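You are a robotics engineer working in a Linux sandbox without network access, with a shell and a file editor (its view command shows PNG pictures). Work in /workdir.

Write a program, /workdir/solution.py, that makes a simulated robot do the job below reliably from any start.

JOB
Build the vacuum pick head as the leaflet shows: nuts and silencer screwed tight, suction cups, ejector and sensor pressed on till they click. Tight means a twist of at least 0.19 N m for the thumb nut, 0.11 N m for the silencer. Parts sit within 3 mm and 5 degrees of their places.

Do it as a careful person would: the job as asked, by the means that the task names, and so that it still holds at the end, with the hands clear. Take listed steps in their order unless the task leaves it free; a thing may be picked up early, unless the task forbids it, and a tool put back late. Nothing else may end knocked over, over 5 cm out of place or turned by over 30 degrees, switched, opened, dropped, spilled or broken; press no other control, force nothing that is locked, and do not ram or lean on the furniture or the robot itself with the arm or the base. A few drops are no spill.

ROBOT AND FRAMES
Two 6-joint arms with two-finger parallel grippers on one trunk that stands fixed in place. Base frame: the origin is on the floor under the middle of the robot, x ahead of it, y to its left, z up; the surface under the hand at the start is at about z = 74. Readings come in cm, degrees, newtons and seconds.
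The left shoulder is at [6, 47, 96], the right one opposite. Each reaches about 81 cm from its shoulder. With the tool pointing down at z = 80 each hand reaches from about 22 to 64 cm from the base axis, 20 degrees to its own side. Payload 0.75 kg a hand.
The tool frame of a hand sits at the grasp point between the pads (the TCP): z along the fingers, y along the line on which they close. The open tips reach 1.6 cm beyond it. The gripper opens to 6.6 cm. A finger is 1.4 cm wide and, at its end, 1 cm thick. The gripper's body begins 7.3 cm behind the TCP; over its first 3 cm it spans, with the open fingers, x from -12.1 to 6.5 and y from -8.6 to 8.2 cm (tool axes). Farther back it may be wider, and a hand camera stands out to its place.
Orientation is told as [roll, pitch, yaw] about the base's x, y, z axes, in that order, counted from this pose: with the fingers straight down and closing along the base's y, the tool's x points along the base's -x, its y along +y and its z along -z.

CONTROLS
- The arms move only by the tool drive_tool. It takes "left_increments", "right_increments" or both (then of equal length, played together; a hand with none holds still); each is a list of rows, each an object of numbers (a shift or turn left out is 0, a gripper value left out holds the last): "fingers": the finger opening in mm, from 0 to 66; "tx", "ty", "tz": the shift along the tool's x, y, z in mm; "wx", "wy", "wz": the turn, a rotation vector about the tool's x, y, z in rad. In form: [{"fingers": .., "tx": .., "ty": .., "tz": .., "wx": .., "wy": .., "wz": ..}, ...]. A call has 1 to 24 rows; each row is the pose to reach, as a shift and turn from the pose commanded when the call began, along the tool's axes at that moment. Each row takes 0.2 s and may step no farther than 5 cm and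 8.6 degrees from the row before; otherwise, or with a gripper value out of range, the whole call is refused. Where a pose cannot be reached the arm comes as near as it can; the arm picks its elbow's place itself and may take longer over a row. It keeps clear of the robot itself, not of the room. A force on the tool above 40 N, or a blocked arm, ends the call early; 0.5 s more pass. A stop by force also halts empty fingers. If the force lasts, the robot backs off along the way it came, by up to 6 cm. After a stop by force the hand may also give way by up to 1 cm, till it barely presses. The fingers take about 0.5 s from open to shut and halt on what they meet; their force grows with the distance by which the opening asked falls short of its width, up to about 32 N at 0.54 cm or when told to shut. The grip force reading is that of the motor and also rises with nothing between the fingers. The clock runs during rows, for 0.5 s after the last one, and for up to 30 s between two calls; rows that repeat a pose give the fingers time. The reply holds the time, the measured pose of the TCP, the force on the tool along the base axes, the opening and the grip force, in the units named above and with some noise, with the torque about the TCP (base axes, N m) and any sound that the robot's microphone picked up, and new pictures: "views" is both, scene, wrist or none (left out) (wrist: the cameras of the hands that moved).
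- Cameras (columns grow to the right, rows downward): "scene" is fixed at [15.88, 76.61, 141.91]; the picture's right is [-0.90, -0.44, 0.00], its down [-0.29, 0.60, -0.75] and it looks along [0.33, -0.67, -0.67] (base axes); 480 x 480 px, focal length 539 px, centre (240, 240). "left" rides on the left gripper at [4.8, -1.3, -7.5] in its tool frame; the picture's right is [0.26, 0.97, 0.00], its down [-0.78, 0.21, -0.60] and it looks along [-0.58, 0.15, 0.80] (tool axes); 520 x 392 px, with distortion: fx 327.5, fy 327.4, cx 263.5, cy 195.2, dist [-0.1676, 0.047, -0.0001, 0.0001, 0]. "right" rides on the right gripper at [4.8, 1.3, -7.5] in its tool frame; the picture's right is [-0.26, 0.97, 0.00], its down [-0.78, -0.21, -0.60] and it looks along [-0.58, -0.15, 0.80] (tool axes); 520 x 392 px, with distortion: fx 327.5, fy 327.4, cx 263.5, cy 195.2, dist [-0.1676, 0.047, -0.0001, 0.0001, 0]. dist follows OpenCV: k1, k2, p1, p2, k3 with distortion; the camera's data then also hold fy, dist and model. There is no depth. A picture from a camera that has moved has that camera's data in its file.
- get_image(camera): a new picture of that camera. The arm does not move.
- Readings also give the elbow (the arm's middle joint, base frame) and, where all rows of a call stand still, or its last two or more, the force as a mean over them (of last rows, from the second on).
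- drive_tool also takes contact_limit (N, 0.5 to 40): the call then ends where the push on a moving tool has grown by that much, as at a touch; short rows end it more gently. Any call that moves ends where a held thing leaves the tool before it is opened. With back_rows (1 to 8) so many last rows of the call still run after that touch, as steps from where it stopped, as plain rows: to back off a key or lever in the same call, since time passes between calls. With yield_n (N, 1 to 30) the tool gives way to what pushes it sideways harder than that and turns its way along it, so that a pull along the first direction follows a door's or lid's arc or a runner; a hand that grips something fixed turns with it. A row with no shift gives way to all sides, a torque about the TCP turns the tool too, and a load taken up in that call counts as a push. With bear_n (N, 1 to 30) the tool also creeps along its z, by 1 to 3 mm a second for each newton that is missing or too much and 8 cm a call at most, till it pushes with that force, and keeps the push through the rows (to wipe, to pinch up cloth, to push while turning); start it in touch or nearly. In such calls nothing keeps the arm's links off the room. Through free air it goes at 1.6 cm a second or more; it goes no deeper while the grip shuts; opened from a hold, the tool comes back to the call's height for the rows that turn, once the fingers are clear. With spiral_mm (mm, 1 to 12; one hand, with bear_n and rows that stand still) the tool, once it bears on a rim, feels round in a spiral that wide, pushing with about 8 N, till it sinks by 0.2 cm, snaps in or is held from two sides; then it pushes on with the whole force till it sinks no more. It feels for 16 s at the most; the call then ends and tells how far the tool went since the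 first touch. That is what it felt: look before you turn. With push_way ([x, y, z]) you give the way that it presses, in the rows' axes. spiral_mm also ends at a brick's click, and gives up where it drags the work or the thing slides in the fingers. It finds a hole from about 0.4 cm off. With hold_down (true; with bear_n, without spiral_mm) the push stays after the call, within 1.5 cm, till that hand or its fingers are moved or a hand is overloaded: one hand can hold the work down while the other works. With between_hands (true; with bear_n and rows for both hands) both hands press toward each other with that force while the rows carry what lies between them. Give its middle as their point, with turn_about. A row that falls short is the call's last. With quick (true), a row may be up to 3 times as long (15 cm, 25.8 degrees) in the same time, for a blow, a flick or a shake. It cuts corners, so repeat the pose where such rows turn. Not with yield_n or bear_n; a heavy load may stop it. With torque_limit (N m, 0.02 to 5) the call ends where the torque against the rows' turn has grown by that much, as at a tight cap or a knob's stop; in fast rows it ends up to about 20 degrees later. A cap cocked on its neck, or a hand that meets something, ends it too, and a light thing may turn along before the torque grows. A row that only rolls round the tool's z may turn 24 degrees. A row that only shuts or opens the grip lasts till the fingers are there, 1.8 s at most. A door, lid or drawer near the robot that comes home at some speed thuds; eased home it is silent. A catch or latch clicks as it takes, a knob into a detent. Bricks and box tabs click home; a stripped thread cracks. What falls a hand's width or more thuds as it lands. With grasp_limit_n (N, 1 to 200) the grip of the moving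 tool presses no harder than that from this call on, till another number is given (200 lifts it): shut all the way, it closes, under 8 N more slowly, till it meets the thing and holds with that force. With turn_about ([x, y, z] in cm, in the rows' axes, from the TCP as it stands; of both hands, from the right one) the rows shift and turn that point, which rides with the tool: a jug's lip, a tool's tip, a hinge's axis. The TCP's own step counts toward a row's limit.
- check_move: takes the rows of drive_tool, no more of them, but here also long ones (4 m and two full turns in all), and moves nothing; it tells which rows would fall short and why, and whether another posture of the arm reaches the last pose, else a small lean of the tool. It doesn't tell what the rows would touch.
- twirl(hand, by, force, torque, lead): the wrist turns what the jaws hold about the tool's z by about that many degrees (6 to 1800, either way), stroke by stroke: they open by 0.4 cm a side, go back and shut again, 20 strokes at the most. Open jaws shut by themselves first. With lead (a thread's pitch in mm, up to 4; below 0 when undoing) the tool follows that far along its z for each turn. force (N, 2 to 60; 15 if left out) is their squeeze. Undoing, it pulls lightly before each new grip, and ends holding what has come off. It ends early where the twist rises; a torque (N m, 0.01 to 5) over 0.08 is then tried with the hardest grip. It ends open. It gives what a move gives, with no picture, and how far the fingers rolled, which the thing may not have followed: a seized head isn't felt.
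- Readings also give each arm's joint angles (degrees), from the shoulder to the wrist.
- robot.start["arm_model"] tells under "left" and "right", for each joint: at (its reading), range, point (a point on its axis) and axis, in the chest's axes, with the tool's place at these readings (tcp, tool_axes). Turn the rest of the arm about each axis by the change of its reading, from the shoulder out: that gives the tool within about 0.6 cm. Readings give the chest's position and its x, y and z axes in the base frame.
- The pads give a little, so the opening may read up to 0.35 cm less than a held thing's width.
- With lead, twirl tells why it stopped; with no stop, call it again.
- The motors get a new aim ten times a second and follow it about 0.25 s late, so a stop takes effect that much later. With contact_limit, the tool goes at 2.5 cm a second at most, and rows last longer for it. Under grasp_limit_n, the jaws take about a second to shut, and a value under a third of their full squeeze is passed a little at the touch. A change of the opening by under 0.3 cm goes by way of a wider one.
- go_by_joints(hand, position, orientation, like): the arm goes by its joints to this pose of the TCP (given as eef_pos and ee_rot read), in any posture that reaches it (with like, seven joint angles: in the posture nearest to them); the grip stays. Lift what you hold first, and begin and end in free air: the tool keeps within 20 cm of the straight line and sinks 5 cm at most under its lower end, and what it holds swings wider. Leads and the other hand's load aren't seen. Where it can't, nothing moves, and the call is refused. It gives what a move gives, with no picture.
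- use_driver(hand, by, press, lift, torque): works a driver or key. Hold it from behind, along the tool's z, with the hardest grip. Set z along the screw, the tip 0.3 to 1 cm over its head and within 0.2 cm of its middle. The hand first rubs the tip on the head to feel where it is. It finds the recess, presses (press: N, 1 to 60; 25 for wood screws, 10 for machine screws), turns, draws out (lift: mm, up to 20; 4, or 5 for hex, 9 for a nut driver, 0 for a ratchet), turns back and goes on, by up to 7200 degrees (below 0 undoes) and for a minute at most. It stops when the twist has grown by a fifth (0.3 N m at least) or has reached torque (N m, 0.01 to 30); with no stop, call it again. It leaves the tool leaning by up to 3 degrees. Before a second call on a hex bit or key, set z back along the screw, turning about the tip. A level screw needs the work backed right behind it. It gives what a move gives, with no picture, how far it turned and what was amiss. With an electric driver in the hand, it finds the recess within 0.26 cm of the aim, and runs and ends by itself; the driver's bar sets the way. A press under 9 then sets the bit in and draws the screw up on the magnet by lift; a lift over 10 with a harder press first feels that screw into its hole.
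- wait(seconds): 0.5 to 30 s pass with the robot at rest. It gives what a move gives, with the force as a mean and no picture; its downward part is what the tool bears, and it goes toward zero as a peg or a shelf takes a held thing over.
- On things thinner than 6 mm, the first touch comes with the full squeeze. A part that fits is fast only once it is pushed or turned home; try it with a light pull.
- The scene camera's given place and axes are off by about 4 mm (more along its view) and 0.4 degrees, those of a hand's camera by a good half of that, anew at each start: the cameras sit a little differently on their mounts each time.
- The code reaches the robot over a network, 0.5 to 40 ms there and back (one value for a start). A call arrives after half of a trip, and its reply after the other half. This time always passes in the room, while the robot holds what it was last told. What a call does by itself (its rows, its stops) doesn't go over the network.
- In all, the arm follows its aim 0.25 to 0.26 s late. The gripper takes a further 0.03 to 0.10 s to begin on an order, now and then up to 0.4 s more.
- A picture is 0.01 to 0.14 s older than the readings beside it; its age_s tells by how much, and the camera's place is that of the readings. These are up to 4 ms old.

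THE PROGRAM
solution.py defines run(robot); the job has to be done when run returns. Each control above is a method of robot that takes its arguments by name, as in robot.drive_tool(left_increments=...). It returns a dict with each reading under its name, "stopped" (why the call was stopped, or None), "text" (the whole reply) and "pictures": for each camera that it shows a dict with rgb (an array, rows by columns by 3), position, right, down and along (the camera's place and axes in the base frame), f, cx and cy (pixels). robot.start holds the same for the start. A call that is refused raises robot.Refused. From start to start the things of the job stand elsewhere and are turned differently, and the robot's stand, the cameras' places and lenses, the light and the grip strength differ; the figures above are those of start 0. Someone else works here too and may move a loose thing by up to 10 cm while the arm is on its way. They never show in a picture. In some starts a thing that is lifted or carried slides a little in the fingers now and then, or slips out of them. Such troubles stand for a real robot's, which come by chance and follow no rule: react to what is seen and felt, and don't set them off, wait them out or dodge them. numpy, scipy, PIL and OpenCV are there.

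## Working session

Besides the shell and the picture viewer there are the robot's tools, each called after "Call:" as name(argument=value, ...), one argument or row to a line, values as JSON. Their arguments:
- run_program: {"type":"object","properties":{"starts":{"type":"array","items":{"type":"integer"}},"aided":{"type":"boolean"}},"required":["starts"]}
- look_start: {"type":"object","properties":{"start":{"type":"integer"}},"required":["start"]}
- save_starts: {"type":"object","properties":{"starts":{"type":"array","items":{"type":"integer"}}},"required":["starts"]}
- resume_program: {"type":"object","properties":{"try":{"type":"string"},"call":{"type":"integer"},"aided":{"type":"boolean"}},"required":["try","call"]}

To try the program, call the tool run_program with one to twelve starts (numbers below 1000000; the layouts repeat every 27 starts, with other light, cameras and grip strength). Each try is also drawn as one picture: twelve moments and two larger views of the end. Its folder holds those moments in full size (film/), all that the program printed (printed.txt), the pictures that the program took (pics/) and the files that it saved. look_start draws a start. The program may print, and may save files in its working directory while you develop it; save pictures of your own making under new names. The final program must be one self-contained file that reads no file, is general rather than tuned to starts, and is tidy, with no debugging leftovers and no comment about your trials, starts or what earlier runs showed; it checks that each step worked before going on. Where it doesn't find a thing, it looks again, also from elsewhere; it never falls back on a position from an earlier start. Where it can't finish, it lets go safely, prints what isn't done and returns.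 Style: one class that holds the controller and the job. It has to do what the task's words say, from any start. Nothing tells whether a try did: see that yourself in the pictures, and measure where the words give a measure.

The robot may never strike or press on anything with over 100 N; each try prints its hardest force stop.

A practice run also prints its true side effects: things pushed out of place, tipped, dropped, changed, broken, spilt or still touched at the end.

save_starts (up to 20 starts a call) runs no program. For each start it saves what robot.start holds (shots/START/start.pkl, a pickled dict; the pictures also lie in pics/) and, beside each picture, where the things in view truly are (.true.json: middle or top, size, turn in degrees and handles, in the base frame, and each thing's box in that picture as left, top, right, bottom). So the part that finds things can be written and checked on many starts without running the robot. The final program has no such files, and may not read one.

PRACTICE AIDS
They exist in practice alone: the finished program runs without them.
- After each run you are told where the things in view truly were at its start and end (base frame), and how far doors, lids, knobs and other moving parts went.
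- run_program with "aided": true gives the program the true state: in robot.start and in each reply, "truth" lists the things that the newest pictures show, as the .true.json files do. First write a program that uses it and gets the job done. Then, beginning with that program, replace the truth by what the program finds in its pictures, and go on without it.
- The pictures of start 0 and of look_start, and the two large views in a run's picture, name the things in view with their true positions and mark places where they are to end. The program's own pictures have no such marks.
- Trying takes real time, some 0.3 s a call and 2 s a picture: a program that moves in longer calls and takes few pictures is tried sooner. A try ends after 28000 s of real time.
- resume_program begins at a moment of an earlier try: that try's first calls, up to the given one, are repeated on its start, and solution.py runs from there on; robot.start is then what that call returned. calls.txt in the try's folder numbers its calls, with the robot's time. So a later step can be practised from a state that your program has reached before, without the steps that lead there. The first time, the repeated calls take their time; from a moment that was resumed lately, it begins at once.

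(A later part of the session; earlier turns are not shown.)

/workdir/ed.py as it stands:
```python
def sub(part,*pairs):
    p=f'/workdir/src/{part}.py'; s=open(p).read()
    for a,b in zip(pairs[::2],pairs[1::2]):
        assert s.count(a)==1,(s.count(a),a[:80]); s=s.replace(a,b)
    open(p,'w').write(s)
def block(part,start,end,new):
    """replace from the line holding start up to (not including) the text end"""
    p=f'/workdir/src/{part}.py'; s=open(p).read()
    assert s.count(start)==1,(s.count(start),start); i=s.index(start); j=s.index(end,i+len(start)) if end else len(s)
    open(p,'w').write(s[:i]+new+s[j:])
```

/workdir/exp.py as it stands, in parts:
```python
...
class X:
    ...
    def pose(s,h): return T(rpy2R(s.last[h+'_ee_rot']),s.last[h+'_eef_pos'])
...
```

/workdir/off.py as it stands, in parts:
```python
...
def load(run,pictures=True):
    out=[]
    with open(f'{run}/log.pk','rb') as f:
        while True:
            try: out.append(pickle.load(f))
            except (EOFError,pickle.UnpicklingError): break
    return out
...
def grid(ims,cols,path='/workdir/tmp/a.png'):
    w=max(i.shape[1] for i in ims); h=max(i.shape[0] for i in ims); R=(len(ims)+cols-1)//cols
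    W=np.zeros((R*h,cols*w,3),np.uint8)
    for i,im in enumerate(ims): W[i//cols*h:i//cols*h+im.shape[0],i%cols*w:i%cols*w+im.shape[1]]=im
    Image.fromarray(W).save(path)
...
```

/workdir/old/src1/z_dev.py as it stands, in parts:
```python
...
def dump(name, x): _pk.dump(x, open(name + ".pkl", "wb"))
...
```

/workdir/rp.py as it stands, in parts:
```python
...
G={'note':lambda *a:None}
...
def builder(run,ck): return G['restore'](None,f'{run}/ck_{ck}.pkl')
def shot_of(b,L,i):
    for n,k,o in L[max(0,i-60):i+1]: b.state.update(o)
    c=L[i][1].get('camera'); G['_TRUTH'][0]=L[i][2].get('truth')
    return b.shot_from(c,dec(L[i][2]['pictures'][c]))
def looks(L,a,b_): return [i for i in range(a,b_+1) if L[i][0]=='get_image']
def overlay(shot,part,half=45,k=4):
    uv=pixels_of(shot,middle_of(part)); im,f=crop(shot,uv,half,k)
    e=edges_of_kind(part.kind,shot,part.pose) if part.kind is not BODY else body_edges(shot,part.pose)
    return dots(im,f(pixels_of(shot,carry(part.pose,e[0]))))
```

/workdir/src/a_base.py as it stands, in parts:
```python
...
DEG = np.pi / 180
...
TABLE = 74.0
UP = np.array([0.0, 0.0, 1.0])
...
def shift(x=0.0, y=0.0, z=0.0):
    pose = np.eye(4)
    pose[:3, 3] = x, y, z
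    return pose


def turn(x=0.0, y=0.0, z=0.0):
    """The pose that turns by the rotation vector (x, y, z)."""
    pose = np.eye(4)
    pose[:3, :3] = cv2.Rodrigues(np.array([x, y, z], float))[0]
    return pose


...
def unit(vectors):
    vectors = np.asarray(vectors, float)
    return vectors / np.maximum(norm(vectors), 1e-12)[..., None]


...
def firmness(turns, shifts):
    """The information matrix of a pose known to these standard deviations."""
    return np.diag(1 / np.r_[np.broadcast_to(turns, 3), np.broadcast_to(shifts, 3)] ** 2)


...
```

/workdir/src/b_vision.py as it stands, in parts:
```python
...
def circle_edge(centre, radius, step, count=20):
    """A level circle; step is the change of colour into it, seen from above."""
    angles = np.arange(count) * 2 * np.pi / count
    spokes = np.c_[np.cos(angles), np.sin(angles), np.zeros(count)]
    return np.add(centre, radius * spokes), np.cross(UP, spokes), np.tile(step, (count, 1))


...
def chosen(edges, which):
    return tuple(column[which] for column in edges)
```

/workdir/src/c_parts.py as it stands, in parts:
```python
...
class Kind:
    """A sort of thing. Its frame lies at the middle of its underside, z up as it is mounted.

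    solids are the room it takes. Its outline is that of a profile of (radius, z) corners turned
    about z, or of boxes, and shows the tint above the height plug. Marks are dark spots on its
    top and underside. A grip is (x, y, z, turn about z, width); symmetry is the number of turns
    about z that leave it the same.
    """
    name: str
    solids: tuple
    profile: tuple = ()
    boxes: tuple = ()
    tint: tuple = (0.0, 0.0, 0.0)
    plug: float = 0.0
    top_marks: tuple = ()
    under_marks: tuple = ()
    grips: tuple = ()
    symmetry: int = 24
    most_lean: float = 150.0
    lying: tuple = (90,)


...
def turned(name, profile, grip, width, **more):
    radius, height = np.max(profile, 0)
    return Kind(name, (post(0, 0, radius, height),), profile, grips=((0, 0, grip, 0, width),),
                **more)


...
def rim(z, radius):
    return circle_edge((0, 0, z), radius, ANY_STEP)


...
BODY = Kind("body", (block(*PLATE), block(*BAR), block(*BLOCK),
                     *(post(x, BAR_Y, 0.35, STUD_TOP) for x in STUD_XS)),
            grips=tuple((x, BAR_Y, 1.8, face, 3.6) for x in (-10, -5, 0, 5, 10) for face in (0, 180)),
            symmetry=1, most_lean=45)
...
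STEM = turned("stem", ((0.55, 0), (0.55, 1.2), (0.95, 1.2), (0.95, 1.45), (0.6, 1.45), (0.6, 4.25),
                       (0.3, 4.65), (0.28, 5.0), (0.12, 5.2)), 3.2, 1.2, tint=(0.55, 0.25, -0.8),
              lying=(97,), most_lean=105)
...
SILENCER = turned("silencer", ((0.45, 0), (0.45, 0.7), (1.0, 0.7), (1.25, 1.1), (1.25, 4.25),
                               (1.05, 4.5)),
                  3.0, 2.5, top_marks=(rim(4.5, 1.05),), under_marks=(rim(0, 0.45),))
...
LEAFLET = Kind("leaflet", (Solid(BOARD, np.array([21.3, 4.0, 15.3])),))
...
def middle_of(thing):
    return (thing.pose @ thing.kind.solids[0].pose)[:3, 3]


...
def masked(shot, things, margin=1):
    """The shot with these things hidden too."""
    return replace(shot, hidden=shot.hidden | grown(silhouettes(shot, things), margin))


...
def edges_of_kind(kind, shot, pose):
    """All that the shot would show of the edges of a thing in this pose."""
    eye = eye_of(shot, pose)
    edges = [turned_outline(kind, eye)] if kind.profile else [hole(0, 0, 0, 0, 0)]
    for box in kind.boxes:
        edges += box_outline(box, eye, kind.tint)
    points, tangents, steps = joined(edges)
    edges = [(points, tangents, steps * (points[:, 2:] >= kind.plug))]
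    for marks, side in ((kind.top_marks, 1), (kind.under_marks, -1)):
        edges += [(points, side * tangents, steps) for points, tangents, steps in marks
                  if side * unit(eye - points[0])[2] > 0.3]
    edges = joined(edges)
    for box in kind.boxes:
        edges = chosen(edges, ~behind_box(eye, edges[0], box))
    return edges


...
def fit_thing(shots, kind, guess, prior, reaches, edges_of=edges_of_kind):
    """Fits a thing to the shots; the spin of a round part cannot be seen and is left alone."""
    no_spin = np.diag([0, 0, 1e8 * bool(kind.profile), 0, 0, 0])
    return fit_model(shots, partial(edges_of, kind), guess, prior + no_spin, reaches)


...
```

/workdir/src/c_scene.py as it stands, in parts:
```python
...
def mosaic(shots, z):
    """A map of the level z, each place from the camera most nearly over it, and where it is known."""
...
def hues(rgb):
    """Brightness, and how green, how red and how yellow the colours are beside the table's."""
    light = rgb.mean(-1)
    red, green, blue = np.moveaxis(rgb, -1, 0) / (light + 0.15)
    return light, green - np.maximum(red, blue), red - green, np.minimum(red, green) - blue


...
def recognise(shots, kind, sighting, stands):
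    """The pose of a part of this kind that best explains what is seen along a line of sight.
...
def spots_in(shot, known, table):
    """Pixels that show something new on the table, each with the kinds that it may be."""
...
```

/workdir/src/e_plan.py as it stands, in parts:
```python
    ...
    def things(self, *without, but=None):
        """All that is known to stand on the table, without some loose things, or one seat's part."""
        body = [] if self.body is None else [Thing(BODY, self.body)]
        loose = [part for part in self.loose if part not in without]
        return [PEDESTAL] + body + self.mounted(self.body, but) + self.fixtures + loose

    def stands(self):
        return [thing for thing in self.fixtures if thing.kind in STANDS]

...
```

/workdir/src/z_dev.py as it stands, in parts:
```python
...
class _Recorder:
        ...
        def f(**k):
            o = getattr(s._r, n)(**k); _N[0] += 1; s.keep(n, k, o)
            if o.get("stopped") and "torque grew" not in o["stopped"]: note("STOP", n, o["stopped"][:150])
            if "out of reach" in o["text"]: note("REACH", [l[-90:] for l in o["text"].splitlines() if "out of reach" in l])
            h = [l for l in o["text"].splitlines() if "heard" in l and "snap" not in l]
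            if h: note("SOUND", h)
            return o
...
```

```bash
cd /workdir && cat src/f_job.py
```

```text
    # ------------------------------------------------------------------------ taking and leaving

    def sight_part(self, hand, part, reaches, height=0.06):
        """Corrects a part's pose from where the hand is; the part must be about where it was."""
        shot, middle = self.look(hand), middle_of(part)
        tilt = (0.2 if part.kind.profile and part.pose[2, 2] > 0.99 else 1.0) * DEG
        prior = about(part.pose, middle, firmness((tilt, tilt, 6 * DEG), (0.6, 0.6, height)))
        fit = fit_thing([shot], part.kind, part.pose, prior, reaches)
        note("  sight", part.kind.name, middle_of(Thing(part.kind, fit.pose)) - middle, round(angle_between(fit.pose[:3, 2], part.pose[:3, 2]) / DEG, 1), fit.count, round(fit.share, 2))  #D
        if fit.share < 0.45 or norm(middle_of(Thing(part.kind, fit.pose)) - middle) > 1.0:
            raise Setback(f"the {part.kind.name} is not where it was")
        part.pose = fit.pose

    def close_on(self, hand, width, squeeze=200):
        self.set_fingers(hand, 0, squeeze)
        if squeeze > 20: note("  shut", self.gap(hand), width)  #D
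        if not width - 0.55 < self.gap(hand) < width + 0.4:
            raise Setback("the fingers did not close on the part as they should")

    def grip(self, part, move):
        """Closes a hand on a part, looking at it before the way down and between the fingers."""
        tools, widths, _ = grasps_of(part.kind)
        hand, width = move.hand, widths[move.grasp]

        def tool():
            return level(part) @ tools[move.grasp, move.spin]

        self.travel(hand, tool() @ shift(z=-5), fingers=width + OPENING)
        self.sight_part(hand, part, (14, 9, 5, 3, 2))
        self.reach(hand, tool() @ shift(z=-2), 0.2, 0.3, 2)
        for _ in range(3):
            self.reach(hand, tool(), 0.1, 0.2, pace=1.0)
            self.sight_part(hand, part, (8, 5, 3, 2))
            miss = (inverse(tool()) @ self.tool(hand))[:3, 3]
            note("  at grasp", miss, truth_in_tool(self, hand, part))  #D
            if (np.abs(miss) < (0.22, 0.25, 0.33)).all():
                break
        held = seated(part.kind, inverse(self.tool(hand)) @ level(part))
        self.close_on(hand, width)
        self.load = Load(hand, part.kind, width, held, held)
        self.load.seen = self.sight_load(self.look(hand)).pose

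    def sight_load(self, shot, freedom=1.0, reaches=(14, 9, 5, 3, 2)):
        load = self.load
        bare = replace(shot, camera=self.mount[load.hand], hidden=np.zeros_like(shot.hidden))
        prior = firmness((0.3 * DEG, 4 * DEG, 0.3 * DEG), (0.3, 0.02, 0.3))
        prior = about(load.seen, (0, 0, 0.8), prior / freedom ** 2)
        return fit_thing([bare], load.kind, load.seen, prior, reaches, edges_past_fingers)

    def watch_load(self):
        """Looks whether the part is still held, and follows it if it has slid in the fingers."""
        load = self.load
        shot = self.look(load.hand)
        if self.gap(load.hand) < load.width - 0.7:
            raise Setback(f"the {load.kind.name} has slipped out")
        fit, still = self.sight_load(shot), self.sight_load(shot, 0.003, (2,))
        slid = fit.pose @ inverse(load.seen)
        note("  load", vector_of(slid)[1] / DEG, carry(slid, load.pose[:3, 3]) - load.pose[:3, 3], fit.count, still.count, round(fit.share, 2), "H", load.pose[:3, 3], truth_in_tool(self, load.hand, load))  #D
        if fit.share > 0.3 and fit.count > 1.15 * still.count + 2:
            load.pose, load.seen = slid @ load.pose, fit.pose
        return masked(shot, [Thing(load.kind, self.tool(load.hand) @ load.pose)], 3)

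    def lift(self, part, move):
        self.grip(part, move)
        self.loose.remove(part)
        if self.slide(move.hand, shift(z=3.5) @ self.tool(move.hand))["stopped"]:
            raise Setback(f"the {part.kind.name} did not come up")

    def let_go(self, hand):
        """Opens the fingers a little and draws them back."""
        self.relax(hand)
        self.set_fingers(hand, self.opening[hand])
        self.load = None
        self.slide(hand, self.tool(hand) @ shift(z=-5))

    def best_spin(self, goal, seat=None):
        """Of the poses like the goal, the one to which the held part is most easily brought."""
        load = self.load
        goals = goal @ spins_of(load.kind)
        costs = self.tool_costs((goals @ inverse(load.pose))[None], np.array([load.width]),
                                self.things(), seat, -0.15)[HANDS.index(load.hand), 0]
        if np.isinf(costs).all():
            raise Setback(f"the {load.kind.name} cannot be brought there as it is held")
        return goals[costs.argmin()]

    def put_down(self, rest):
        load, hand = self.load, self.load.hand
        rest = self.best_spin(rest)
        self.travel(hand, shift(z=3.5) @ rest @ inverse(load.pose))
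        self.watch_load()
        tool = rest @ inverse(load.pose)
        self.reach(hand, shift(z=0.45) @ tool, 0.3, 0.25, 2)
        self.slide(hand, shift(z=-0.08) @ tool, 0.3, push=-1.5 * UP)
        note("  placed", self.tool(hand)[:3, 3] - tool[:3, 3], rest[:3, 3])  #D
        self.loose.append(Thing(load.kind, shift(*(self.tool(hand) - tool)[:2, 3]) @ rest))
        self.let_go(hand)

    def shift_part(self, part, move):
        """Takes a part to the rest of a move, and returns it as it then is."""
        note("SHIFT", part.kind.name, describe(part, move))  #D
        if np.isinf(move.cost):
            raise Setback(f"the {part.kind.name} cannot be grasped")
        self.lift(part, move)
        self.put_down(move.rest)
        return self.loose[-1]

    def put_aside(self, part, keep_clear):
        part = self.inspect(part)
        if part is None:
            raise Setback("a part in the way is not where it was")
        self.shift_part(part, self.way_aside(part, keep_clear))

    # ------------------------------------------------------------------------ moving by dragging

    def bring_body_in_reach(self):
        """Drags the body by its bar till the hands can work on all of its seats."""
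        while self.overreach(self.body) > 0:
            move, in_way = self.way_of_body()
            note("BODY", self.overreach(self.body), (move.rest - self.body)[:2, 3], vector_of(move.rest @ inverse(self.body))[2] / DEG, [p.kind.name for p in in_way], describe(Thing(BODY, self.body), move))  #D
            if in_way:
                way = [Thing(BODY, self.body @ motion(share * vector_of(inverse(self.body) @ move.rest)))
                       for share in (0.3, 0.6, 1.0)]
                self.put_aside(in_way[0], way)
            else:
                self.drag_body(move)
            self.spend()

    def drag_body(self, move):
        hand, grasp = move.hand, grasps_of(BODY)[0][move.grasp, 0]
        self.travel(hand, self.body @ grasp @ shift(z=-6), fingers=3.6 + OPENING)
        before = self.body
        if not self.refit_body([self.look(hand)]) or norm((self.body - before)[:3, 3]) > 1.5:
            raise Setback("the body is not where it was")
        for back in (2.5, 0):
            self.reach(hand, self.body @ grasp @ shift(z=-back), 0.15, 0.2)
        self.close_on(hand, 3.6)
        grasp = inverse(self.body) @ self.tool(hand)
        try:
            self.haul(hand, move.rest @ grasp)
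        finally:
            body = self.tool(hand) @ inverse(grasp)
            self.body = flat_pose(*carry(body, (0, BAR_Y, 1.8))[:2], bearing(body[:3, 0])) @ shift(y=-BAR_Y)
        self.let_go(hand)
        self.find_body(self.views(self.outline(), (24, 36)))
        note("  dragged", (self.body - move.rest)[:2, 3], vector_of(move.rest @ inverse(self.body))[2] / DEG, self.overreach(self.body))  #D

    def haul(self, hand, goal):
        """Moves the tool level to a pose, pulling the harder the more a load holds it back."""
        pull = np.zeros(3)
        for _ in range(4):
            if self.slide(hand, goal, 1.0, push=pull)["stopped"]:
                raise Setback("a dragged thing is stuck")
            miss = (goal - self.tool(hand))[:3, 3] * (1, 1, 0)
            note("  haul", miss, pull, self.tool(hand)[2, 3] - goal[2, 3])  #D
            if norm(miss) < 0.5:
                break
            pull = pull + unit(miss) * min(4 * norm(miss), 7)

    def sweep_strip(self, strip):
        """Draws a strip that lies beyond a grasp nearer, with the open fingers behind it."""
        hand = min(HANDS, key=lambda name: norm(strip.pose[:3, 3] - self.shoulder[name]))
        flat = flat_pose(*strip.pose[:2, 3], bearing(strip.pose[:3, 0]), strip.pose[2, 3])
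        if (flat[:3, 3] - self.shoulder[hand]) @ flat[:3, 1] < 0:
            flat = flat @ turn(z=np.pi)
        things = self.things(strip)
        free = [room_at(things, points_of(Thing(STRIP, flat @ shift(y=-way))) + 0.1 * UP).min() > 2.4
                for way in range(1, 13)]
        way = (free + [False]).index(False)
        tools = np.array([flat @ leaning_tool(x, 3.0, 0.5, np.pi / 2, lean * DEG) @ shift(-0.5, 0, -1.6)
                          for x in (0, -1.5, 1.5, -3, 3) for lean in range(0, 55, 5)])
        ends = shift(*-(way + 1.0) * flat[:3, 1]) @ tools
        costs = np.maximum(*(self.tool_costs(poses[:, None], np.full(len(poses), 5.3), things, least=0)
                             for poses in (tools, ends)))[HANDS.index(hand), :, 0]
        costs += 0.3 * norm((tools[:, :3, 3] - flat[:3, 3]) @ flat[:3, :1])
        note("SWEEP", way, costs.min(), costs.argmin())  #D
        if way < 2 or np.isinf(costs).all():
            raise Setback("the strip lies out of reach")
        tool = tools[costs.argmin()]
        self.travel(hand, shift(z=3.5) @ tool, fingers=6.6)
        self.reach(hand, tool, 0.3, 0.12)
        self.haul(hand, ends[costs.argmin()])
        self.slide(hand, shift(*flat[:3, 1] + 0.5 * UP) @ self.tool(hand))
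        self.slide(hand, shift(z=4) @ self.tool(hand))
        strip.pose = shift(*-way * flat[:3, 1]) @ strip.pose

    # ------------------------------------------------------------------------ mounting

    def fetch(self, seat):
        """Lifts a part for a seat, after whatever moves it takes to hold it rightly for that."""
        part = None
        while True:
            self.spend()
            if part is None:
                parts = [part for part in self.loose if part.kind is seat.kind]
                if not parts:
                    raise Setback(f"no {seat.kind.name} is to be seen")
                part = min(parts, key=lambda part: min(
                    self.way_to_seat(part, seat, self.things(part), 1).cost, 20) - 5 * part.merit)
            part = self.inspect(part)
            if part is None:
                raise Setback(f"the {seat.kind.name} is not where it was")
            askew = level(part) is not part.pose
            move = self.way_aside(part) if askew else self.way_to_seat(part, seat, self.things(part))
            if np.isinf(move.cost):
                self.make_room(part, seat)
            elif move.rest is not None:
                part = self.shift_part(part, move)
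            else:
                note("FETCH", part.kind.name, describe(part, move))  #D
                return self.lift(part, move)

    def make_room(self, part, seat):
        """Takes away a neighbour that bars a part's way, or draws the strip nearer."""
        ends = [part, Thing(seat.kind, self.body @ seat.pose)]
        near = sorted((other for other in self.loose if other is not part),
                      key=lambda other: room_at(ends, points_of(other), 20.0).min())[:3]
        for without in [[other] for other in near] + [near[:2], near]:
            if self.way_to_seat(part, seat, self.things(part, *without)).cost < np.inf:
                return self.put_aside(without[0], [])
        if part.kind is not STRIP:
            raise Setback(f"the {part.kind.name} cannot be grasped")
        return self.sweep_strip(part)

    def insert(self, seat):
        """Tries the held part on its seat, at places round about, till it goes home."""
        load, hand = self.load, self.load.hand
        place = inverse(self.body) @ self.best_spin(self.body @ seat.pose, seat)

        def home():
            return self.body @ place @ inverse(load.pose)

        for pecks in PECKS:
            self.travel(hand, shift(z=seat.travel + 3.5) @ home())
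            if not self.refit_body([self.watch_load()]):
                raise Setback("the body is not where it was")
            mark_bias(self, seat)  #D
            self.begun.append(seat)
            outward = turn(z=bearing(home()[:3, 3] - self.shoulder[hand]))
            for peck in pecks:
                entry = shift(*carry(outward, (*peck, seat.travel))) @ home()
                entered = self.enter(hand, seat, entry)
                if entered and self.press(hand, seat, home()):
                    self.filled.append(seat)
                    return
                self.slide(hand, shift(z=(entry - self.tool(hand))[2, 3] + 0.8) @ self.tool(hand), 1.0)
                if entered:
                    break
        raise Setback(f"the {seat.kind.name} does not go home")

    def enter(self, hand, seat, entry):
        """Sets the part lightly on the mouth of its seat; tells whether it sinks in."""
        def sunk():
            return self.clicked() or self.tool(hand)[2, 3] < entry[2, 3] - seat.depth

        self.sounds = ""
        if self.tool(hand)[2, 3] > entry[2, 3] + 1.5:
            self.slide(hand, shift(z=1.0) @ entry)
        self.reach(hand, shift(z=0.35) @ entry, 0.08, 0.25)
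        if not seat.depth:
            return True
        before = self.tool(hand)[:3, 3] - entry[:3, 3]  #D
        stopped = self.slide(hand, shift(z=-0.1) @ entry, 0.25, push=-4 * UP, rest=2)["stopped"]
        first = self.tool(hand)[2, 3] - entry[2, 3]  #D
        if not stopped and not sunk():
            stopped = self.bear_down(hand, 4)["stopped"]
        note("  peck", seat.kind.name, before, first, self.tool(hand)[:3, 3] - entry[:3, 3], self.sounds, true_miss(self, seat), sunk())  #D
        if stopped:
            raise Setback("the arm was stopped at the seat: " + stopped)
        return sunk()

    def clicked(self):
        return "snap" in self.sounds or "click" in self.sounds

    def press(self, hand, seat, home):
        """Brings a part that has entered down to its seat or its thread; tells whether it did."""
        home = shift(*(self.tool(hand) - home)[:2, 3]) @ home
        if not seat.click:
            return bool(seat.twist) or self.lower(hand, home)
        for force in np.arange(4, seat.click + 3, 3):
            if self.clicked():
                break
            reply = (self.bear_down(hand, 3) if force > 4
                     else self.slide(hand, home, 0.3, push=-force * UP, rest=2))
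            if reply["stopped"]:
                break
        note("  pressed", force, (self.tool(hand) - home)[2, 3], self.sounds)  #D
        return self.clicked()

    def lower(self, hand, home):
        """Leads a part down its guides step by step, and works it free wherever it catches."""
        def height():
            return self.tool(hand)[2, 3] - home[2, 3]

        goal, sizes = height(), [0.3, 0.4, 0.5, 0.5, 0.6, 0.6]
        while goal > 0 or height() > 0.3:
            if height() < goal + 0.3:
                goal = max(height() - 0.45, -0.1)
                reply = self.slide(hand, shift(z=goal) @ home, 0.25, push=np.zeros(3))
            elif sizes:
                note("  caught", height(), goal, (self.tool(hand) - home)[:2, 3], self.load and true_miss(self, next(s for s in SEATS if s not in self.finished)))  #D
                self.bear_down(hand, 1.5)
                reply = self.wiggle(hand, sizes.pop(0))
                home = shift(*(self.tool(hand) - home)[:2, 3]) @ home
            else:
                return False
            if reply["stopped"]:
                return False
        note("  lowered", height())  #D
        return not self.bear_down(hand, 3)["stopped"]

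    def screw(self, hand, seat, part, turns):
        """Runs a part down its thread in a grip that slips at its seat, then tightens it."""
        turned = 0.0
        if turns:
            turned = STROKE - self.joints(hand)[5]
            self.roll(hand, STROKE, torque_limit=0.1)
        for _ in range(int(1.2 * seat.turns) + 5):
            self.turn_back(hand, seat, part, -STROKE)
            self.close_on(hand, seat.kind.grips[0][4], 10)
            stopped = self.roll(hand, STROKE, torque_limit=0.06)["stopped"]
            turned += STROKE + self.joints(hand)[5]
            note("  stroke", round(turned / DEG), bool(stopped), self.state[hand + "_ft_torque"][2], (inverse(self.body @ seat.pose) @ part.pose)[:3, 3], (self.tool(hand) - part.pose)[:3, 3])  #D
            due = turned > 2 * np.pi * (0.4 * turns if stopped else turns + 0.5)
            if due and self.tighten(hand, seat, part):
                return
        raise Setback(f"the {seat.kind.name} does not get tight")

    def turn_back(self, hand, seat, part, angle):
        """Turns the open hand back round a screwed part, and centres it there by sight."""
        _, _, grip, _, width = seat.kind.grips[0]

        def centre(across):
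            tool = self.tool(hand)
            goal = swing(tool[:3, 2], -UP) @ tool
            goal[:3, 3] = *part.pose[:2, 3], TABLE + seat.pose[2, 3] + grip + 1.25
            if norm((goal - tool)[:2, 3]) > across or abs((goal - tool)[2, 3]) > 0.25:
                note("  centre", (goal - tool)[:3, 3])  #D
                self.reach(hand, goal, 0.13, 0.2, pace=0.5)

        self.set_fingers(hand, width + OPENING)
        centre(0.45)
        self.roll(hand, angle)
        self.aim[hand] = self.aim[hand] @ turn(z=self.joints(hand)[5] - angle)
        self.sight_part(hand, part, (10, 6, 4, 2), 0.15)
        centre(0.22)

    def tighten(self, hand, seat, part):
        """Turns on with the hardest grip till the twist is well over what is asked for."""
        def twist_at(angle):
            return self.roll(hand, angle * DEG)[hand + "_ft_torque"][2]

        self.turn_back(hand, seat, part, -50 * DEG)
        friction = np.clip(twist_at(-45), 0.02, 0.08)
        self.close_on(hand, seat.kind.grips[0][4])
        twist = 0.0
        for angle in range(-42, 46, 3):
            twist = max(twist, twist_at(angle) - friction)
            if twist > 1.5 * seat.twist or angle > -12 and twist < 0.07:
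                break
        note("  tighten", angle, round(twist, 3), friction, self.sounds)  #D
        return twist > 1.15 * seat.twist

    def offset(self, seat, part):
        return (part.pose - self.body @ seat.pose)[:3, 3]

    def part_on(self, seat):
        """Looks at a seat from the side; returns the part as it stands there, if there is one."""
        shots = []
        for _ in range(3):
            home = Thing(seat.kind, self.body @ seat.pose)
            around = middle_of(home) + hole(0, 0, 0, 6.0, 8)[0]
            shots.append(self.view(np.vstack([around, points_of(home)[::12]]), (19, 30), shots, 45 * DEG))
            if not self.refit_body(shots):
                raise Setback("the body is not where it was")
            others = [Thing(BODY_BUT_STUDS, self.body)] + self.mounted(self.body, seat)
            fit = max((fit_thing(shots, seat.kind, self.body @ seat.pose @ shift(z=height),
                                 firmness(0.7 * DEG, (0.04, 0.04, 0.3)), (6, 4, 3, 2),
                                 partial(edges_among, others))
                       for height in np.arange(0, seat.travel + 0.2, 0.45)), key=lambda fit: fit.share)
            part = Thing(seat.kind, fit.pose)
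            note("  sits", seat.kind.name, self.offset(seat, part), round(fit.share, 2), fit.count, truth_on_body(self, part, True))  #D
            if fit.share > 0.72 and norm(self.offset(seat, part)) < 0.22:
                break
        self.filled = [other for other in self.filled if other is not seat] + [seat] * bool(fit.share > 0.66)
        return part if seat in self.filled else None

    def push_again(self, seat, part):
        """Takes hold of a part that stands on its seat, and pushes it home or else draws it off."""
        source = self.handling_costs(seat.kind, part.pose, self.things(but=seat), seat)
        move = self.best_move(source, [None], np.zeros((1, 1, 1)), 0)
        if np.isinf(move.cost):
            raise Setback(f"the {seat.kind.name} cannot be grasped on its seat")
        self.grip(part, move)
        home, self.sounds = shift(z=-self.offset(seat, part)[2]) @ self.tool(move.hand), ""
        if not self.press(move.hand, seat, home) and seat not in self.pushed:
            self.filled.remove(seat)
            raise Setback(f"the {seat.kind.name} does not go home")

    def mount_part(self, seat):
        """Does what a seat still needs: its part set on it, made fast, and seen to sit there."""
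        part = self.part_on(seat) if seat in self.begun else None
        if part is None:
            self.begun = [other for other in self.begun if other is not seat]
            self.pushed = [other for other in self.pushed if other is not seat]
        elif (norm(self.offset(seat, part)) < (0.22 if self.pushed.count(seat) < 2 else 0.35)
              and (seat in self.pushed or not seat.click + seat.twist)):
            return self.finished.append(seat)
        if self.overreach(self.body) > 0:
            return self.bring_body_in_reach()
        if part is None:
            self.fetch(seat)
            self.insert(seat)
        else:
            self.push_again(seat, part)
        load, self.load = self.load, None
        if seat.twist:
            height = np.clip(self.offset(seat, Thing(seat.kind, self.tool(load.hand) @ load.pose))[2], 0, seat.travel)
            self.screw(load.hand, seat, Thing(seat.kind, self.body @ seat.pose @ shift(z=height)), 0 if part else seat.turns)
        self.pushed.append(seat)
        return self.let_go(load.hand)

    # ------------------------------------------------------------------------ the job

    def spend(self):
        """Counts an effort, so that no step is tried for ever."""
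        self.patience -= 1
        if self.state["clock"] > 3000: self.patience = -1  #D
        if self.patience < 0:
            raise Unfinished(f"a step failed again and again ({self.trouble})")

    def free_hands(self):
        """Puts down what is still held, and draws the fingers back from whatever they are at."""
        if self.load is not None and self.gap(self.load.hand) > self.load.width - 0.7:
            try:
                self.rescue_load()
            except Setback:
                pass
        for hand in HANDS:
            if self.load is not None and self.load.hand == hand or self.tool(hand)[2, 3] < TABLE + 9:
                self.let_go(hand)

    def rescue_load(self):
        load = self.load
        self.slide(load.hand, shift(z=4) @ self.tool(load.hand))
        self.watch_load()
        ways = [way for way in attitudes(load.kind, 8) if way[2, 2] > -0.2]
        rests = self.resting_places(load.kind, self.things(), ways, 2 + 8 // len(ways),
                                    SIDE[load.hand] * 20)
        tools = np.array([rest @ spins_of(load.kind) @ inverse(load.pose) for rest in rests])
        costs = self.tool_costs(tools, np.full(len(rests), load.width), self.things(), least=0)
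        costs = costs[HANDS.index(load.hand)].min(1) + [3 * (rest[2, 2] < 0.9) for rest in rests]
        self.put_down(rests[costs.argmin()])

    def persist(self, done, step):
        """Repeats a step till it is done; after a setback, clears the hands and looks round."""
        self.patience = 36
        while not done():
            self.spend()
            try:
                if self.trouble:
                    self.free_hands()
                    self.survey()
                    self.trouble = None
                step()
            except Setback as setback:
                note("SETBACK", setback)  #D
                self.trouble = str(setback)
                self.patience -= 2

    def prepare(self):
        """Finds the body, by the fixed camera or else from above, and calibrates the arms on it."""
        for attempt in range(4):
            try:
                shots = self.overview(attempt - 1) if attempt else [self.look("scene")]
                if self.locate_body(shots) and self.calibrate():
                    return
            except Setback as setback:
                note("SETBACK", setback)  #D
            self.offsets, self.mount = {hand: np.zeros(6) for hand in HANDS}, dict(self.stated_mount)
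        raise Unfinished("the body was not seen well enough to calibrate the arms")

    def build(self):
        try:
            self.prepare()
            checkpoint(self, "cal")  #D
            self.assemble()
        except (Setback, Unfinished) as trouble:
            print("Stopped:", trouble)
        self.withdraw()

    def assemble(self):
        self.trouble = self.trouble or "the table has not been looked over"
        for seat in SEATS:
            self.persist(lambda: seat in self.finished, partial(self.mount_part, seat))
            checkpoint(self, str(SEATS.index(seat)))  #D

    def withdraw(self):
        try:
            self.free_hands()
            self.park("left")
            if self.body is None:
                self.park("right")
            else:
                self.view(self.outline(), (36, 46), hands=["right"])
        except Setback as trouble:
            print("The hands are not clear:", trouble)
        missing = [seat.kind.name for seat in SEATS if seat not in self.finished]
        print("Not done: " + ", ".join(missing) if missing else "The pick head is built.")


def run(robot):
    PickHeadBuilder(robot).build()
```

```bash
cd /workdir && cat rp.py t33.py t9.py sv.py t20.py; cat brief.sh fn.sh; ls runs | tr '\n' ' '; df -h . | tail -1; nproc
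```

```text
"""replay helpers for whole-job runs"""
from off import *
G={'note':lambda *a:None}
src=source('a_base','b_vision','c_parts','c_scene','d_ctrl','e_plan','f_job')
dev=source('z_dev'); dev=dev[dev.index('_NAME ='):dev.index('_run = run')]
exec(src+'\nimport pickle as _pk, time as _time\n_TRUTH=[None]\n'+dev,G); globals().update({k:v for k,v in G.items() if not k.startswith('__') and k not in('run','load','sheet')})
def builder(run,ck): return G['restore'](None,f'{run}/ck_{ck}.pkl')
def shot_of(b,L,i):
    for n,k,o in L[max(0,i-60):i+1]: b.state.update(o)
    c=L[i][1].get('camera'); G['_TRUTH'][0]=L[i][2].get('truth')
    return b.shot_from(c,dec(L[i][2]['pictures'][c]))
def looks(L,a,b_): return [i for i in range(a,b_+1) if L[i][0]=='get_image']
def overlay(shot,part,half=45,k=4):
    uv=pixels_of(shot,middle_of(part)); im,f=crop(shot,uv,half,k)
    e=edges_of_kind(part.kind,shot,part.pose) if part.kind is not BODY else body_edges(shot,part.pose)
    return dots(im,f(pixels_of(shot,carry(part.pose,e[0]))))
from rp import *
ims=[]
for s,end in ((25,513),(25,533)):
    run=f'runs/028_start{s}'; L=load(run); b2=builder(run,'6')
    idx=looks(L,end-8,end)[-2:]
    shots=[shot_of(b2,L,i) for i in idx]
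    T=[t for t in G['_TRUTH'][0] if t['name']=='silencer'][0]
    m=np.array(T['centre']); area=np.array([m-4,m+4])
    print([[(p,k[0].name) for p,k in spots_in(s_,[],area)] for s_ in shots])
    t=time.time(); P=[p for p in find_parts(shots,[],b2.stands(),area) if p.kind is SILENCER]
    print(end,T['centre'],T['tilt'],T['yaw'],[(middle_of(p)-m,p.pose[:3,2],round(p.merit,2)) for p in P],time.time()-t)
    p=P[0] if P else Thing(SILENCER,resting(SILENCER,turn(np.pi),m+(.4,.3,0),TABLE))
    ims+=[overlay(s,p,60,3.3) for s in shots]
    if end==513: ims+=[overlay(shot_of(b2,L,519),p,120,1.65)]
grid(ims,3)
from sv import *
G=G_of('a_base','b_vision','c_parts','c_scene','d_ctrl'); globals().update({k:v for k,v in G.items() if k[0]!='_'})
NAME={'stem':'brass stem','cup':'suction cup','nut':'thumb nut','silencer':'silencer','ejector':'ejector cartridge','sensor':'vacuum sensor','strip':'retaining strip','leaflet':'pick head leaflet'}
cv2.setNumThreads(1)
def one(l):
    S,T,B,off=quick(G,l); off=off[:2]; t0=time.time()
    table=find_table(S); leaf=find_leaflet(S); body=Thing(BODY,B); strip=find_strip(S,table,[body,leaf]); flat=[]
    for k in (STEM_STAND,FITTING_STAND,STRIP_REST): flat.append(find_stand(S,k,table,[body,leaf,strip]+flat))
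    0; t1=time.time()
    parts=find_parts(S,[body,leaf,strip],flat,table); t2=time.time()
    out=f'L{l} {t1-t0:.0f}+{t2-t1:.0f}s tb {table[0][0]:.0f},{table[0][1]:.0f},{table[1][1]:.0f} '; used=set(); cnt={}
    N={'stem':4,'cup':4,'nut':2}; lo=1
    for p in [leaf,strip]+flat+parts:
        n=p.kind.name; c=middle_of(p) if p is not leaf else carry(p.pose,(0,9.65,0)); cand=[t for t in T if t['name']==NAME.get(n,n)]
        cnt[n]=cnt.get(n,0)+1
        if not cand: out+=f'[{n} {p.merit:.2f} no truth] ' if p.merit<.5 else ''; continue
        t=min(cand,key=lambda t:norm(c[:2]-t['centre'][:2])); d=norm(c[:2]-off-t['centre'][:2]); tilt=np.degrees(np.arccos(min(1,p.pose[2,2]))); dy=np.degrees(wrap(bearing(p.pose[:3,0])-t['yaw']*DEG))
        if n in('strip','sensor','strip rest'): dy=(dy+90)%180-90
        if d>2.5 or id(t) in used:
            if p.merit>.3: out+=f'[extra {n} {c[:2].round()} {p.merit:.2f}] '
            continue
        used.add(id(t)); bad=d>.7+.5*(p is leaf) or abs(tilt-t['tilt'])>12 or (not p.kind.profile and abs(dy)>4 and t['tilt']<40) or p.merit<.45 or (p in parts+[strip] and abs(c[2]-t['centre'][2])>.45)
        if bad: out+=f'[{n} d{d:.1f} dz{c[2]-t["centre"][2]:.1f} tilt{tilt:.0f}/{t["tilt"]} dyaw{dy:.0f} m{p.merit:.2f}] '
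    for t in T:
        if id(t) not in used and 'body' not in t['name']: out+=f'[MISS {t["name"]} {t["centre"]}] '
    pickle.dump((table,[(p.kind.name,p.pose,p.merit) for p in [leaf,strip]+flat+parts]),open(f'tmp/scene{l}.pkl','wb'))
    return out
if __name__=='__main__':
    from multiprocessing import Pool
    ls=[int(a) for a in sys.argv[1:]] or list(runs())
    with Pool(2) as P:
        for o in P.imap(one,ls): print(o,flush=True)
from off import *
def runs(): return {int(d.split('start')[1])-108:d for d in sorted(glob.glob('runs/02[123]_start*')) if os.path.exists(d+'/ck_cal.pkl')}
def G_of(*parts):
    G={'__name__':'sol'}; import types; m=types.ModuleType('sol'); sys.modules['sol']=m; exec(compile(source(*parts),'sol','exec'),m.__dict__); return m.__dict__
def truth_of(L):
    T={}
    for n,k,o in L:
        for t in o.get('truth') or []: T[(t['name'],tuple(t['centre']))]=t
    return list(T.values())
def survey(G,l):
    b,L=replay(G,runs()[l]); idx=[i for i,(n,k,o) in enumerate(L) if n=='get_image'][-12:]
    return b,[shot_at(b,L,i) for i in idx],truth_of(L),L
if __name__=='__main__':
    G=G_of('a_base','b_vision','c_parts','c_scene','d_ctrl'); ims=[]
    for l in map(int,sys.argv[1:]):
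        b,S,T,L=survey(G,l); lo,hi,st=np.array([12,-66]),np.array([88,66]),.125
        x,y=np.meshgrid(np.arange(lo[0],hi[0],st),np.arange(lo[1],hi[1],st),indexing='ij'); best=np.full(x.shape,1e9); M=np.zeros(x.shape+(3,),np.float32)
        for s in S:
            rgb,k=G['top_view'](s,lo,hi,74.3,st); d=np.hypot(x-s.camera[0,3],y-s.camera[1,3])+1e10*~k; m=d<best; M[m]=rgb[m]; best[m]=d[m]
        ims.append(np.clip(M[::-1,::-1]*125,0,255).astype(np.uint8))
    grid(ims,1)
def quick(G,l):
    S,T,body,off,offsets,mount,shoulder=pickle.load(open(f'/workdir/tmp/sv{l}.pkl','rb'))
    return [G['Shot'](**{**s,'rgb':s['rgb'].astype(np.float32)}) for s in S],T,body,off
from t18 import *
def one(l):
    b=world(l); out=f'L{l} '; t0=time.time()
    def do(part,move):
        global n
        part.pose=move.rest
    try:
        if b.overreach(b.body)>0:
            move,way=b.way_of_body(); d=vector_of(move.rest@inverse(b.body))[2]/DEG
            out+=f'BODY {(move.rest-b.body)[:2,3].round()} {d:.0f} c{move.cost:.1f} '
            for p in way:
                m=b.way_aside(p,[Thing(BODY,move.rest)]); out+=f'aside {p.kind.name} {m.cost:.1f}; '; p.pose=m.rest
            b.body=move.rest
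        for seat in SEATS:
            parts=[p for p in b.loose if p.kind is seat.kind]; p=min(parts,key=lambda p:b.way_to_seat(p,seat,b.things(p),1).cost); out+=f'| {p.kind.name[:3]}'
            for i in range(4):
                if p.kind is STRIP and abs(p.pose[2,1])>.15: p.pose=flat_pose(*middle_of(p)[:2],bearing(p.pose[:3,0])); m=b.way_aside(p)
                else: m=b.way_to_seat(p,seat,b.things(p))
                T=grasps_of(p.kind)[0][m.grasp,0]; lean=np.degrees(np.arccos(-T[2,2]))
                out+=f' {m.cost:.0f}'+(f'/{lean:.0f}' if lean>30 else '')
                if m.rest is None or np.isinf(m.cost): break
                p.pose=m.rest; out+='>' if m.rest[2,2]>.9 else '>L'
            b.loose.remove(p); b.filled.append(seat)
    except Setback as e: out+=f'SETBACK {e}'
    return out+f' ({time.time()-t0:.0f}s)'
if __name__=='__main__':
    from multiprocessing import Pool
    with Pool(2) as P:
        for o in P.imap(one,[int(a) for a in sys.argv[1:]] or list(runs())): print(o,flush=True)
#!/bin/bash
# brief.sh START [width]: only the main events
./last.sh $1 ${2:-170} | grep -E "SETBACK|REACH|STOP|SOUND|SHIFT|BODY|SWEEP|Trace|Error|real|CK|calibrated|no clear|dragged" | sed 's/np.float64//g; s/array//g' | awk '/ CK /{printf "%s%s ", $1, $3; c=1; next}{if(c)print ""; c=0; print}'
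f () 
{ 
    ./last.sh $1 210 | awk -v a=$2 -v b=$3 -F'[][]' '$2>=a && $2<=b' | grep -v -E "survey|inspect"
}
g () 
{ 
    ./last.sh $1 ${4:-210} | awk -v a=$2 -v b=$3 -F'[][]' '$2>=a && $2<=b' | grep -v -E "survey"
}
003_start0 004_start0 005_start1 005_start11 005_start6 006_start0 006_start10 006_start4 007_start0 007_start2 008_start0 009_start0 009_start2 010_start0 011_start0 012_start0 013_start0 014_start0 015_start0 016_start0 017_start0 018_start0 019_start0 020_start0 021_start108 021_start109 021_start110 021_start111 021_start112 021_start113 021_start114 021_start115 021_start116 022_start117 022_start118 022_start119 022_start120 022_start121 022_start122 022_start123 022_start124 022_start125 023_start126 023_start127 023_start128 023_start129 023_start130 023_start131 023_start132 023_start133 023_start134 024_start0 024_start11 024_start6 025_start3 026_start3 027_start11 027_start12 027_start14 027_start17 027_start2 027_start20 027_start23 027_start25 027_start4 027_start5 027_start6 027_start8 028_start1 028_start11 028_start12 028_start2 028_start20 028_start23 028_start25 028_start3 028_start4 028_start7 /dev/vda        252G  5.8G   76G   8% /
2
```

```bash
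cd /workdir
python3 - <<'E'
from ed import *
block('c_parts','SILENCER = turned(','EJECTOR = turned','''SILENCER = turned("silencer", ((0.45, 0), (0.45, 0.7), (1.08, 0.7), (1.08, 1.2), (1.25, 1.25),
                               (1.25, 4.25), (1.05, 4.5)), 3.0, 2.5,
                  top_marks=(rim(4.5, 1.05),), under_marks=(rim(0, 0.45),))
''')
E
python3 t33.py
```

```text
[[(array([295.57, 159.49]), 'silencer')], [(array([247.14, 132.86]), 'silencer')]]
513 [35.5, 13.9, 75.3] 90 126.0 [(array([-0.35, -0.59, -0.13]), array([0.83, 0.56, 0.01]), np.float64(0.56))] 1.2551462650299072
[[(array([298, 181]), 'nut')], [(array([309, 138]), 'nut')]]
533 [32.8, 27.6, 76.3] 180 144.0 [] 1.6970539093017578
```

View /workdir/tmp/a.png

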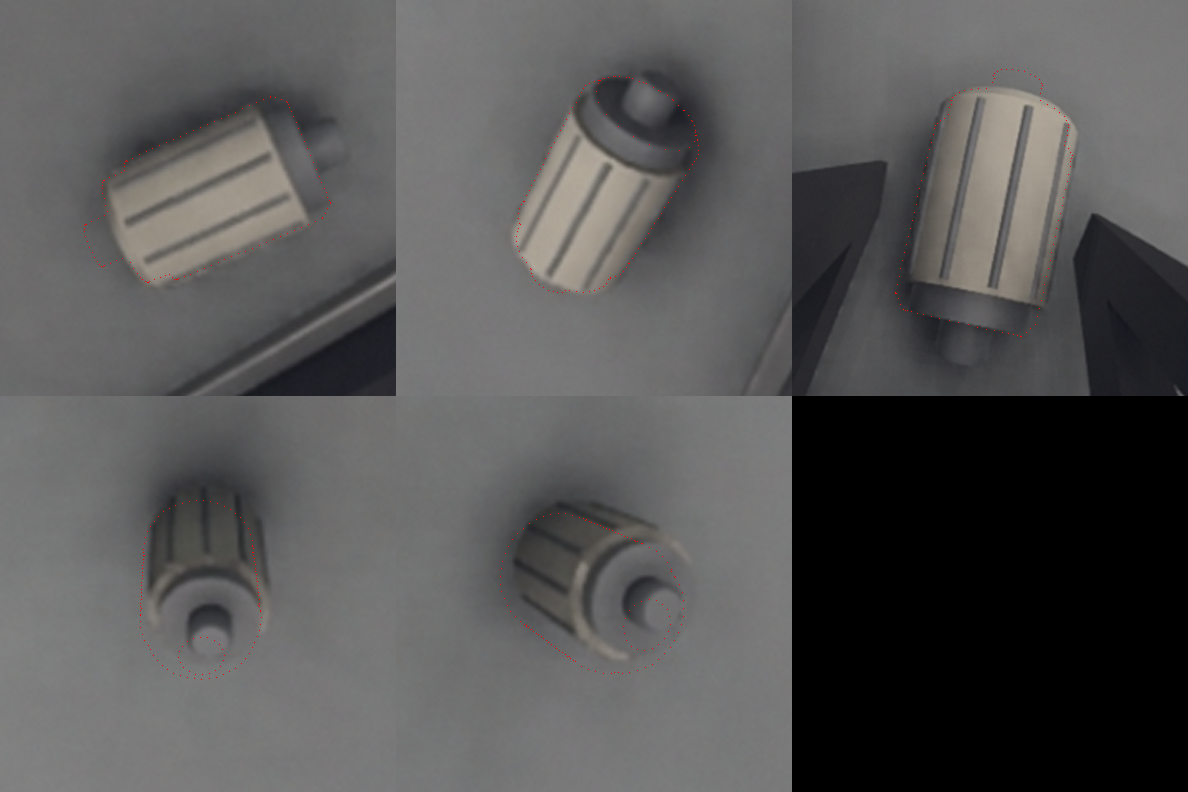

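```bash
cd /workdir && python3 - <<'E'
from ed import *
sub('c_parts','''                               (1.25, 4.25), (1.05, 4.5)), 3.0, 2.5,
                  top_marks=(rim(4.5, 1.05),), under_marks=(rim(0, 0.45),))
''','''                               (1.25, 4.25), (1.05, 4.5)), 3.0, 2.5, plug=1.2,
                  top_marks=(rim(4.5, 1.05),), under_marks=(rim(0, 0.45), rim(0.7, 1.08)),
                  side_marks=(circle_edge((0, 0, 1.22), 1.22, (0.7, 0.55, 0.35), 60),))
''','''    under_marks: tuple = ()
''','''    under_marks: tuple = ()
    side_marks: tuple = ()
''','''Marks are dark spots on its
    top and underside.''','''Marks are edges on its top,
    underside and side.''','''                  if side * unit(eye - points[0])[2] > 0.3]
''','''                  if side * unit(eye - points[0])[2] > 0.3]
    edges += [chosen(mark, (np.cross(mark[1], UP) * unit(eye - mark[0])).sum(1) > 0.2)
              for mark in kind.side_marks]
''')
E
cat > t37.py <<'E'
from rp import *
ims=[]
for s,end in ((25,513),(25,533)):
    run=f'runs/028_start{s}'; L=load(run); b2=builder(run,'6')
    idx=looks(L,end-8,end)[-2:]
    shots=[shot_of(b2,L,i) for i in idx]
    T=[t for t in G['_TRUTH'][0] if t['name']=='silencer'][0]
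    m=np.array(T['centre']); area=np.array([m-4,m+4])
    for s_ in shots:
      for px,k in spots_in(s_,[],area):
        p=recognise(shots,SILENCER,partial(on_level,s_,px),b2.stands())
        print(end,middle_of(p)-m,p.pose[:3,2],round(p.merit,2))
        if end==513:
            for dz in (-.6,-.3,0,.3,.6):
                g=p.pose@shift(z=2.25+dz)@turn(np.pi)@shift(z=-2.25); f=fit_thing(shots,SILENCER,g,firmness(2*DEG,.3),(6,4,3,2)); print('  flipped',round(f.share,2),end='')
            print()
    ims+=[overlay(s,p,60,3.3) for s in shots]
grid(ims,4)
E
python3 t37.py
```

```text
513 [ 0.24 -0.21 -0.05] [-0.82 -0.57  0.01] 0.72
  flipped 0.52  flipped 0.57  flipped 0.51  flipped 0.6  flipped 0.67
513 [ 0.24 -0.21 -0.05] [-0.82 -0.58  0.01] 0.72
  flipped 0.52  flipped 0.57  flipped 0.51  flipped 0.59  flipped 0.64
533 [ 0.31 -0.02 -0.07] [ 0.   -0.01 -1.  ] 0.66
533 [ 0.34 -0.11 -0.05] [ 0.  0. -1.] 0.63
```

View /workdir/tmp/a.png

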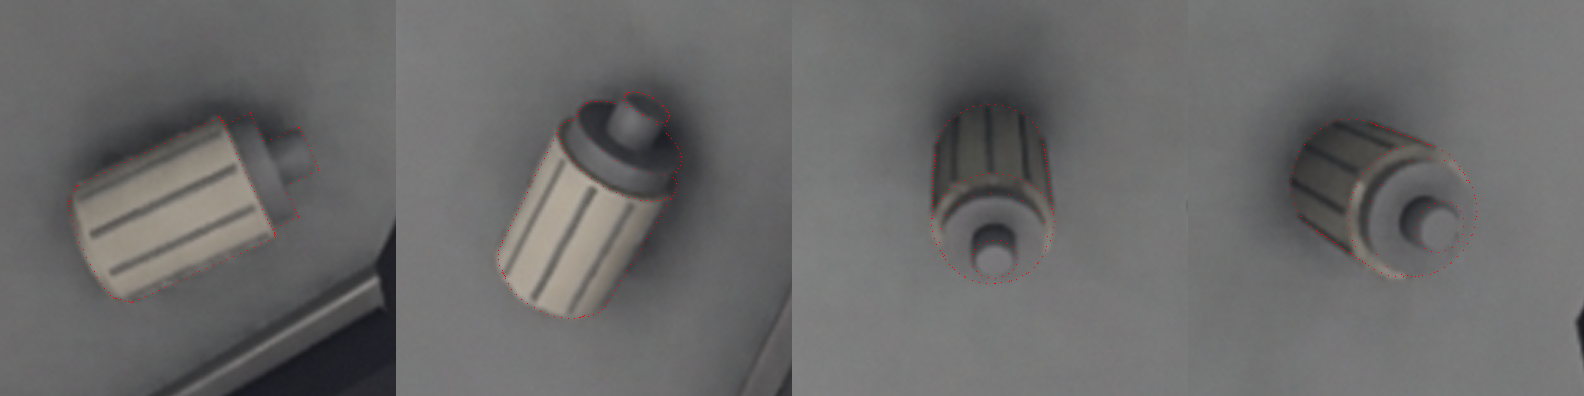

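```bash
cd /workdir && cat > t38.py <<'E'
from rp import *
run='runs/028_start1'; L=load(run); b=builder(run,'3')
idx=looks(L,222,246); print(idx)
shots=[shot_of(b,L,i) for i in idx]
T={}
for i in idx:
    for t in L[i][2].get('truth') or []: T[t['name']]=t
print(T['retaining strip'])
others=[t for t in b.things() if t.kind in (BODY,LEAFLET,STEM)]
pickle.dump(([s.__dict__ for s in shots],T['retaining strip'],b.table,[(t.kind.name,t.pose) for t in others]),open('tmp/strip1.pkl','wb'))
rgb,known=mosaic([masked(s,others) for s in shots],TABLE+1.5)
light,_,_,yellow=hues(rgb)
pale=np.clip(3*(light-1.05)+12*np.minimum(yellow-.03,.05),-1,1)
around=cv2.medianBlur(np.uint8(100*np.where(known,light,1).clip(.8,2.5)),31)/100
p2=np.clip(8*(light-around-.03)+12*np.clip(yellow-.03,-.02,.05),-1,1)
f=lambda a:cv2.resize(np.uint8(np.clip(a,0,255))[::-1,::-1],None,fx=1.5,fy=1.5)
g=lambda a:f(np.dstack([a*known*127+127]*3))
grid([f(rgb*125),g(pale),g(p2)],2)
E
python3 t38.py
```

```text
[226, 228, 230, 232, 234, 237, 239, 241, 243, 245]
{'name': 'retaining strip', 'centre': [58.0, -44.2, 75.4], 'size': [27.4, 2.8, 0.8], 'yaw': -85.0, 'tilt': 5, 'foot_top_z': [74.0, 76.8]}
```

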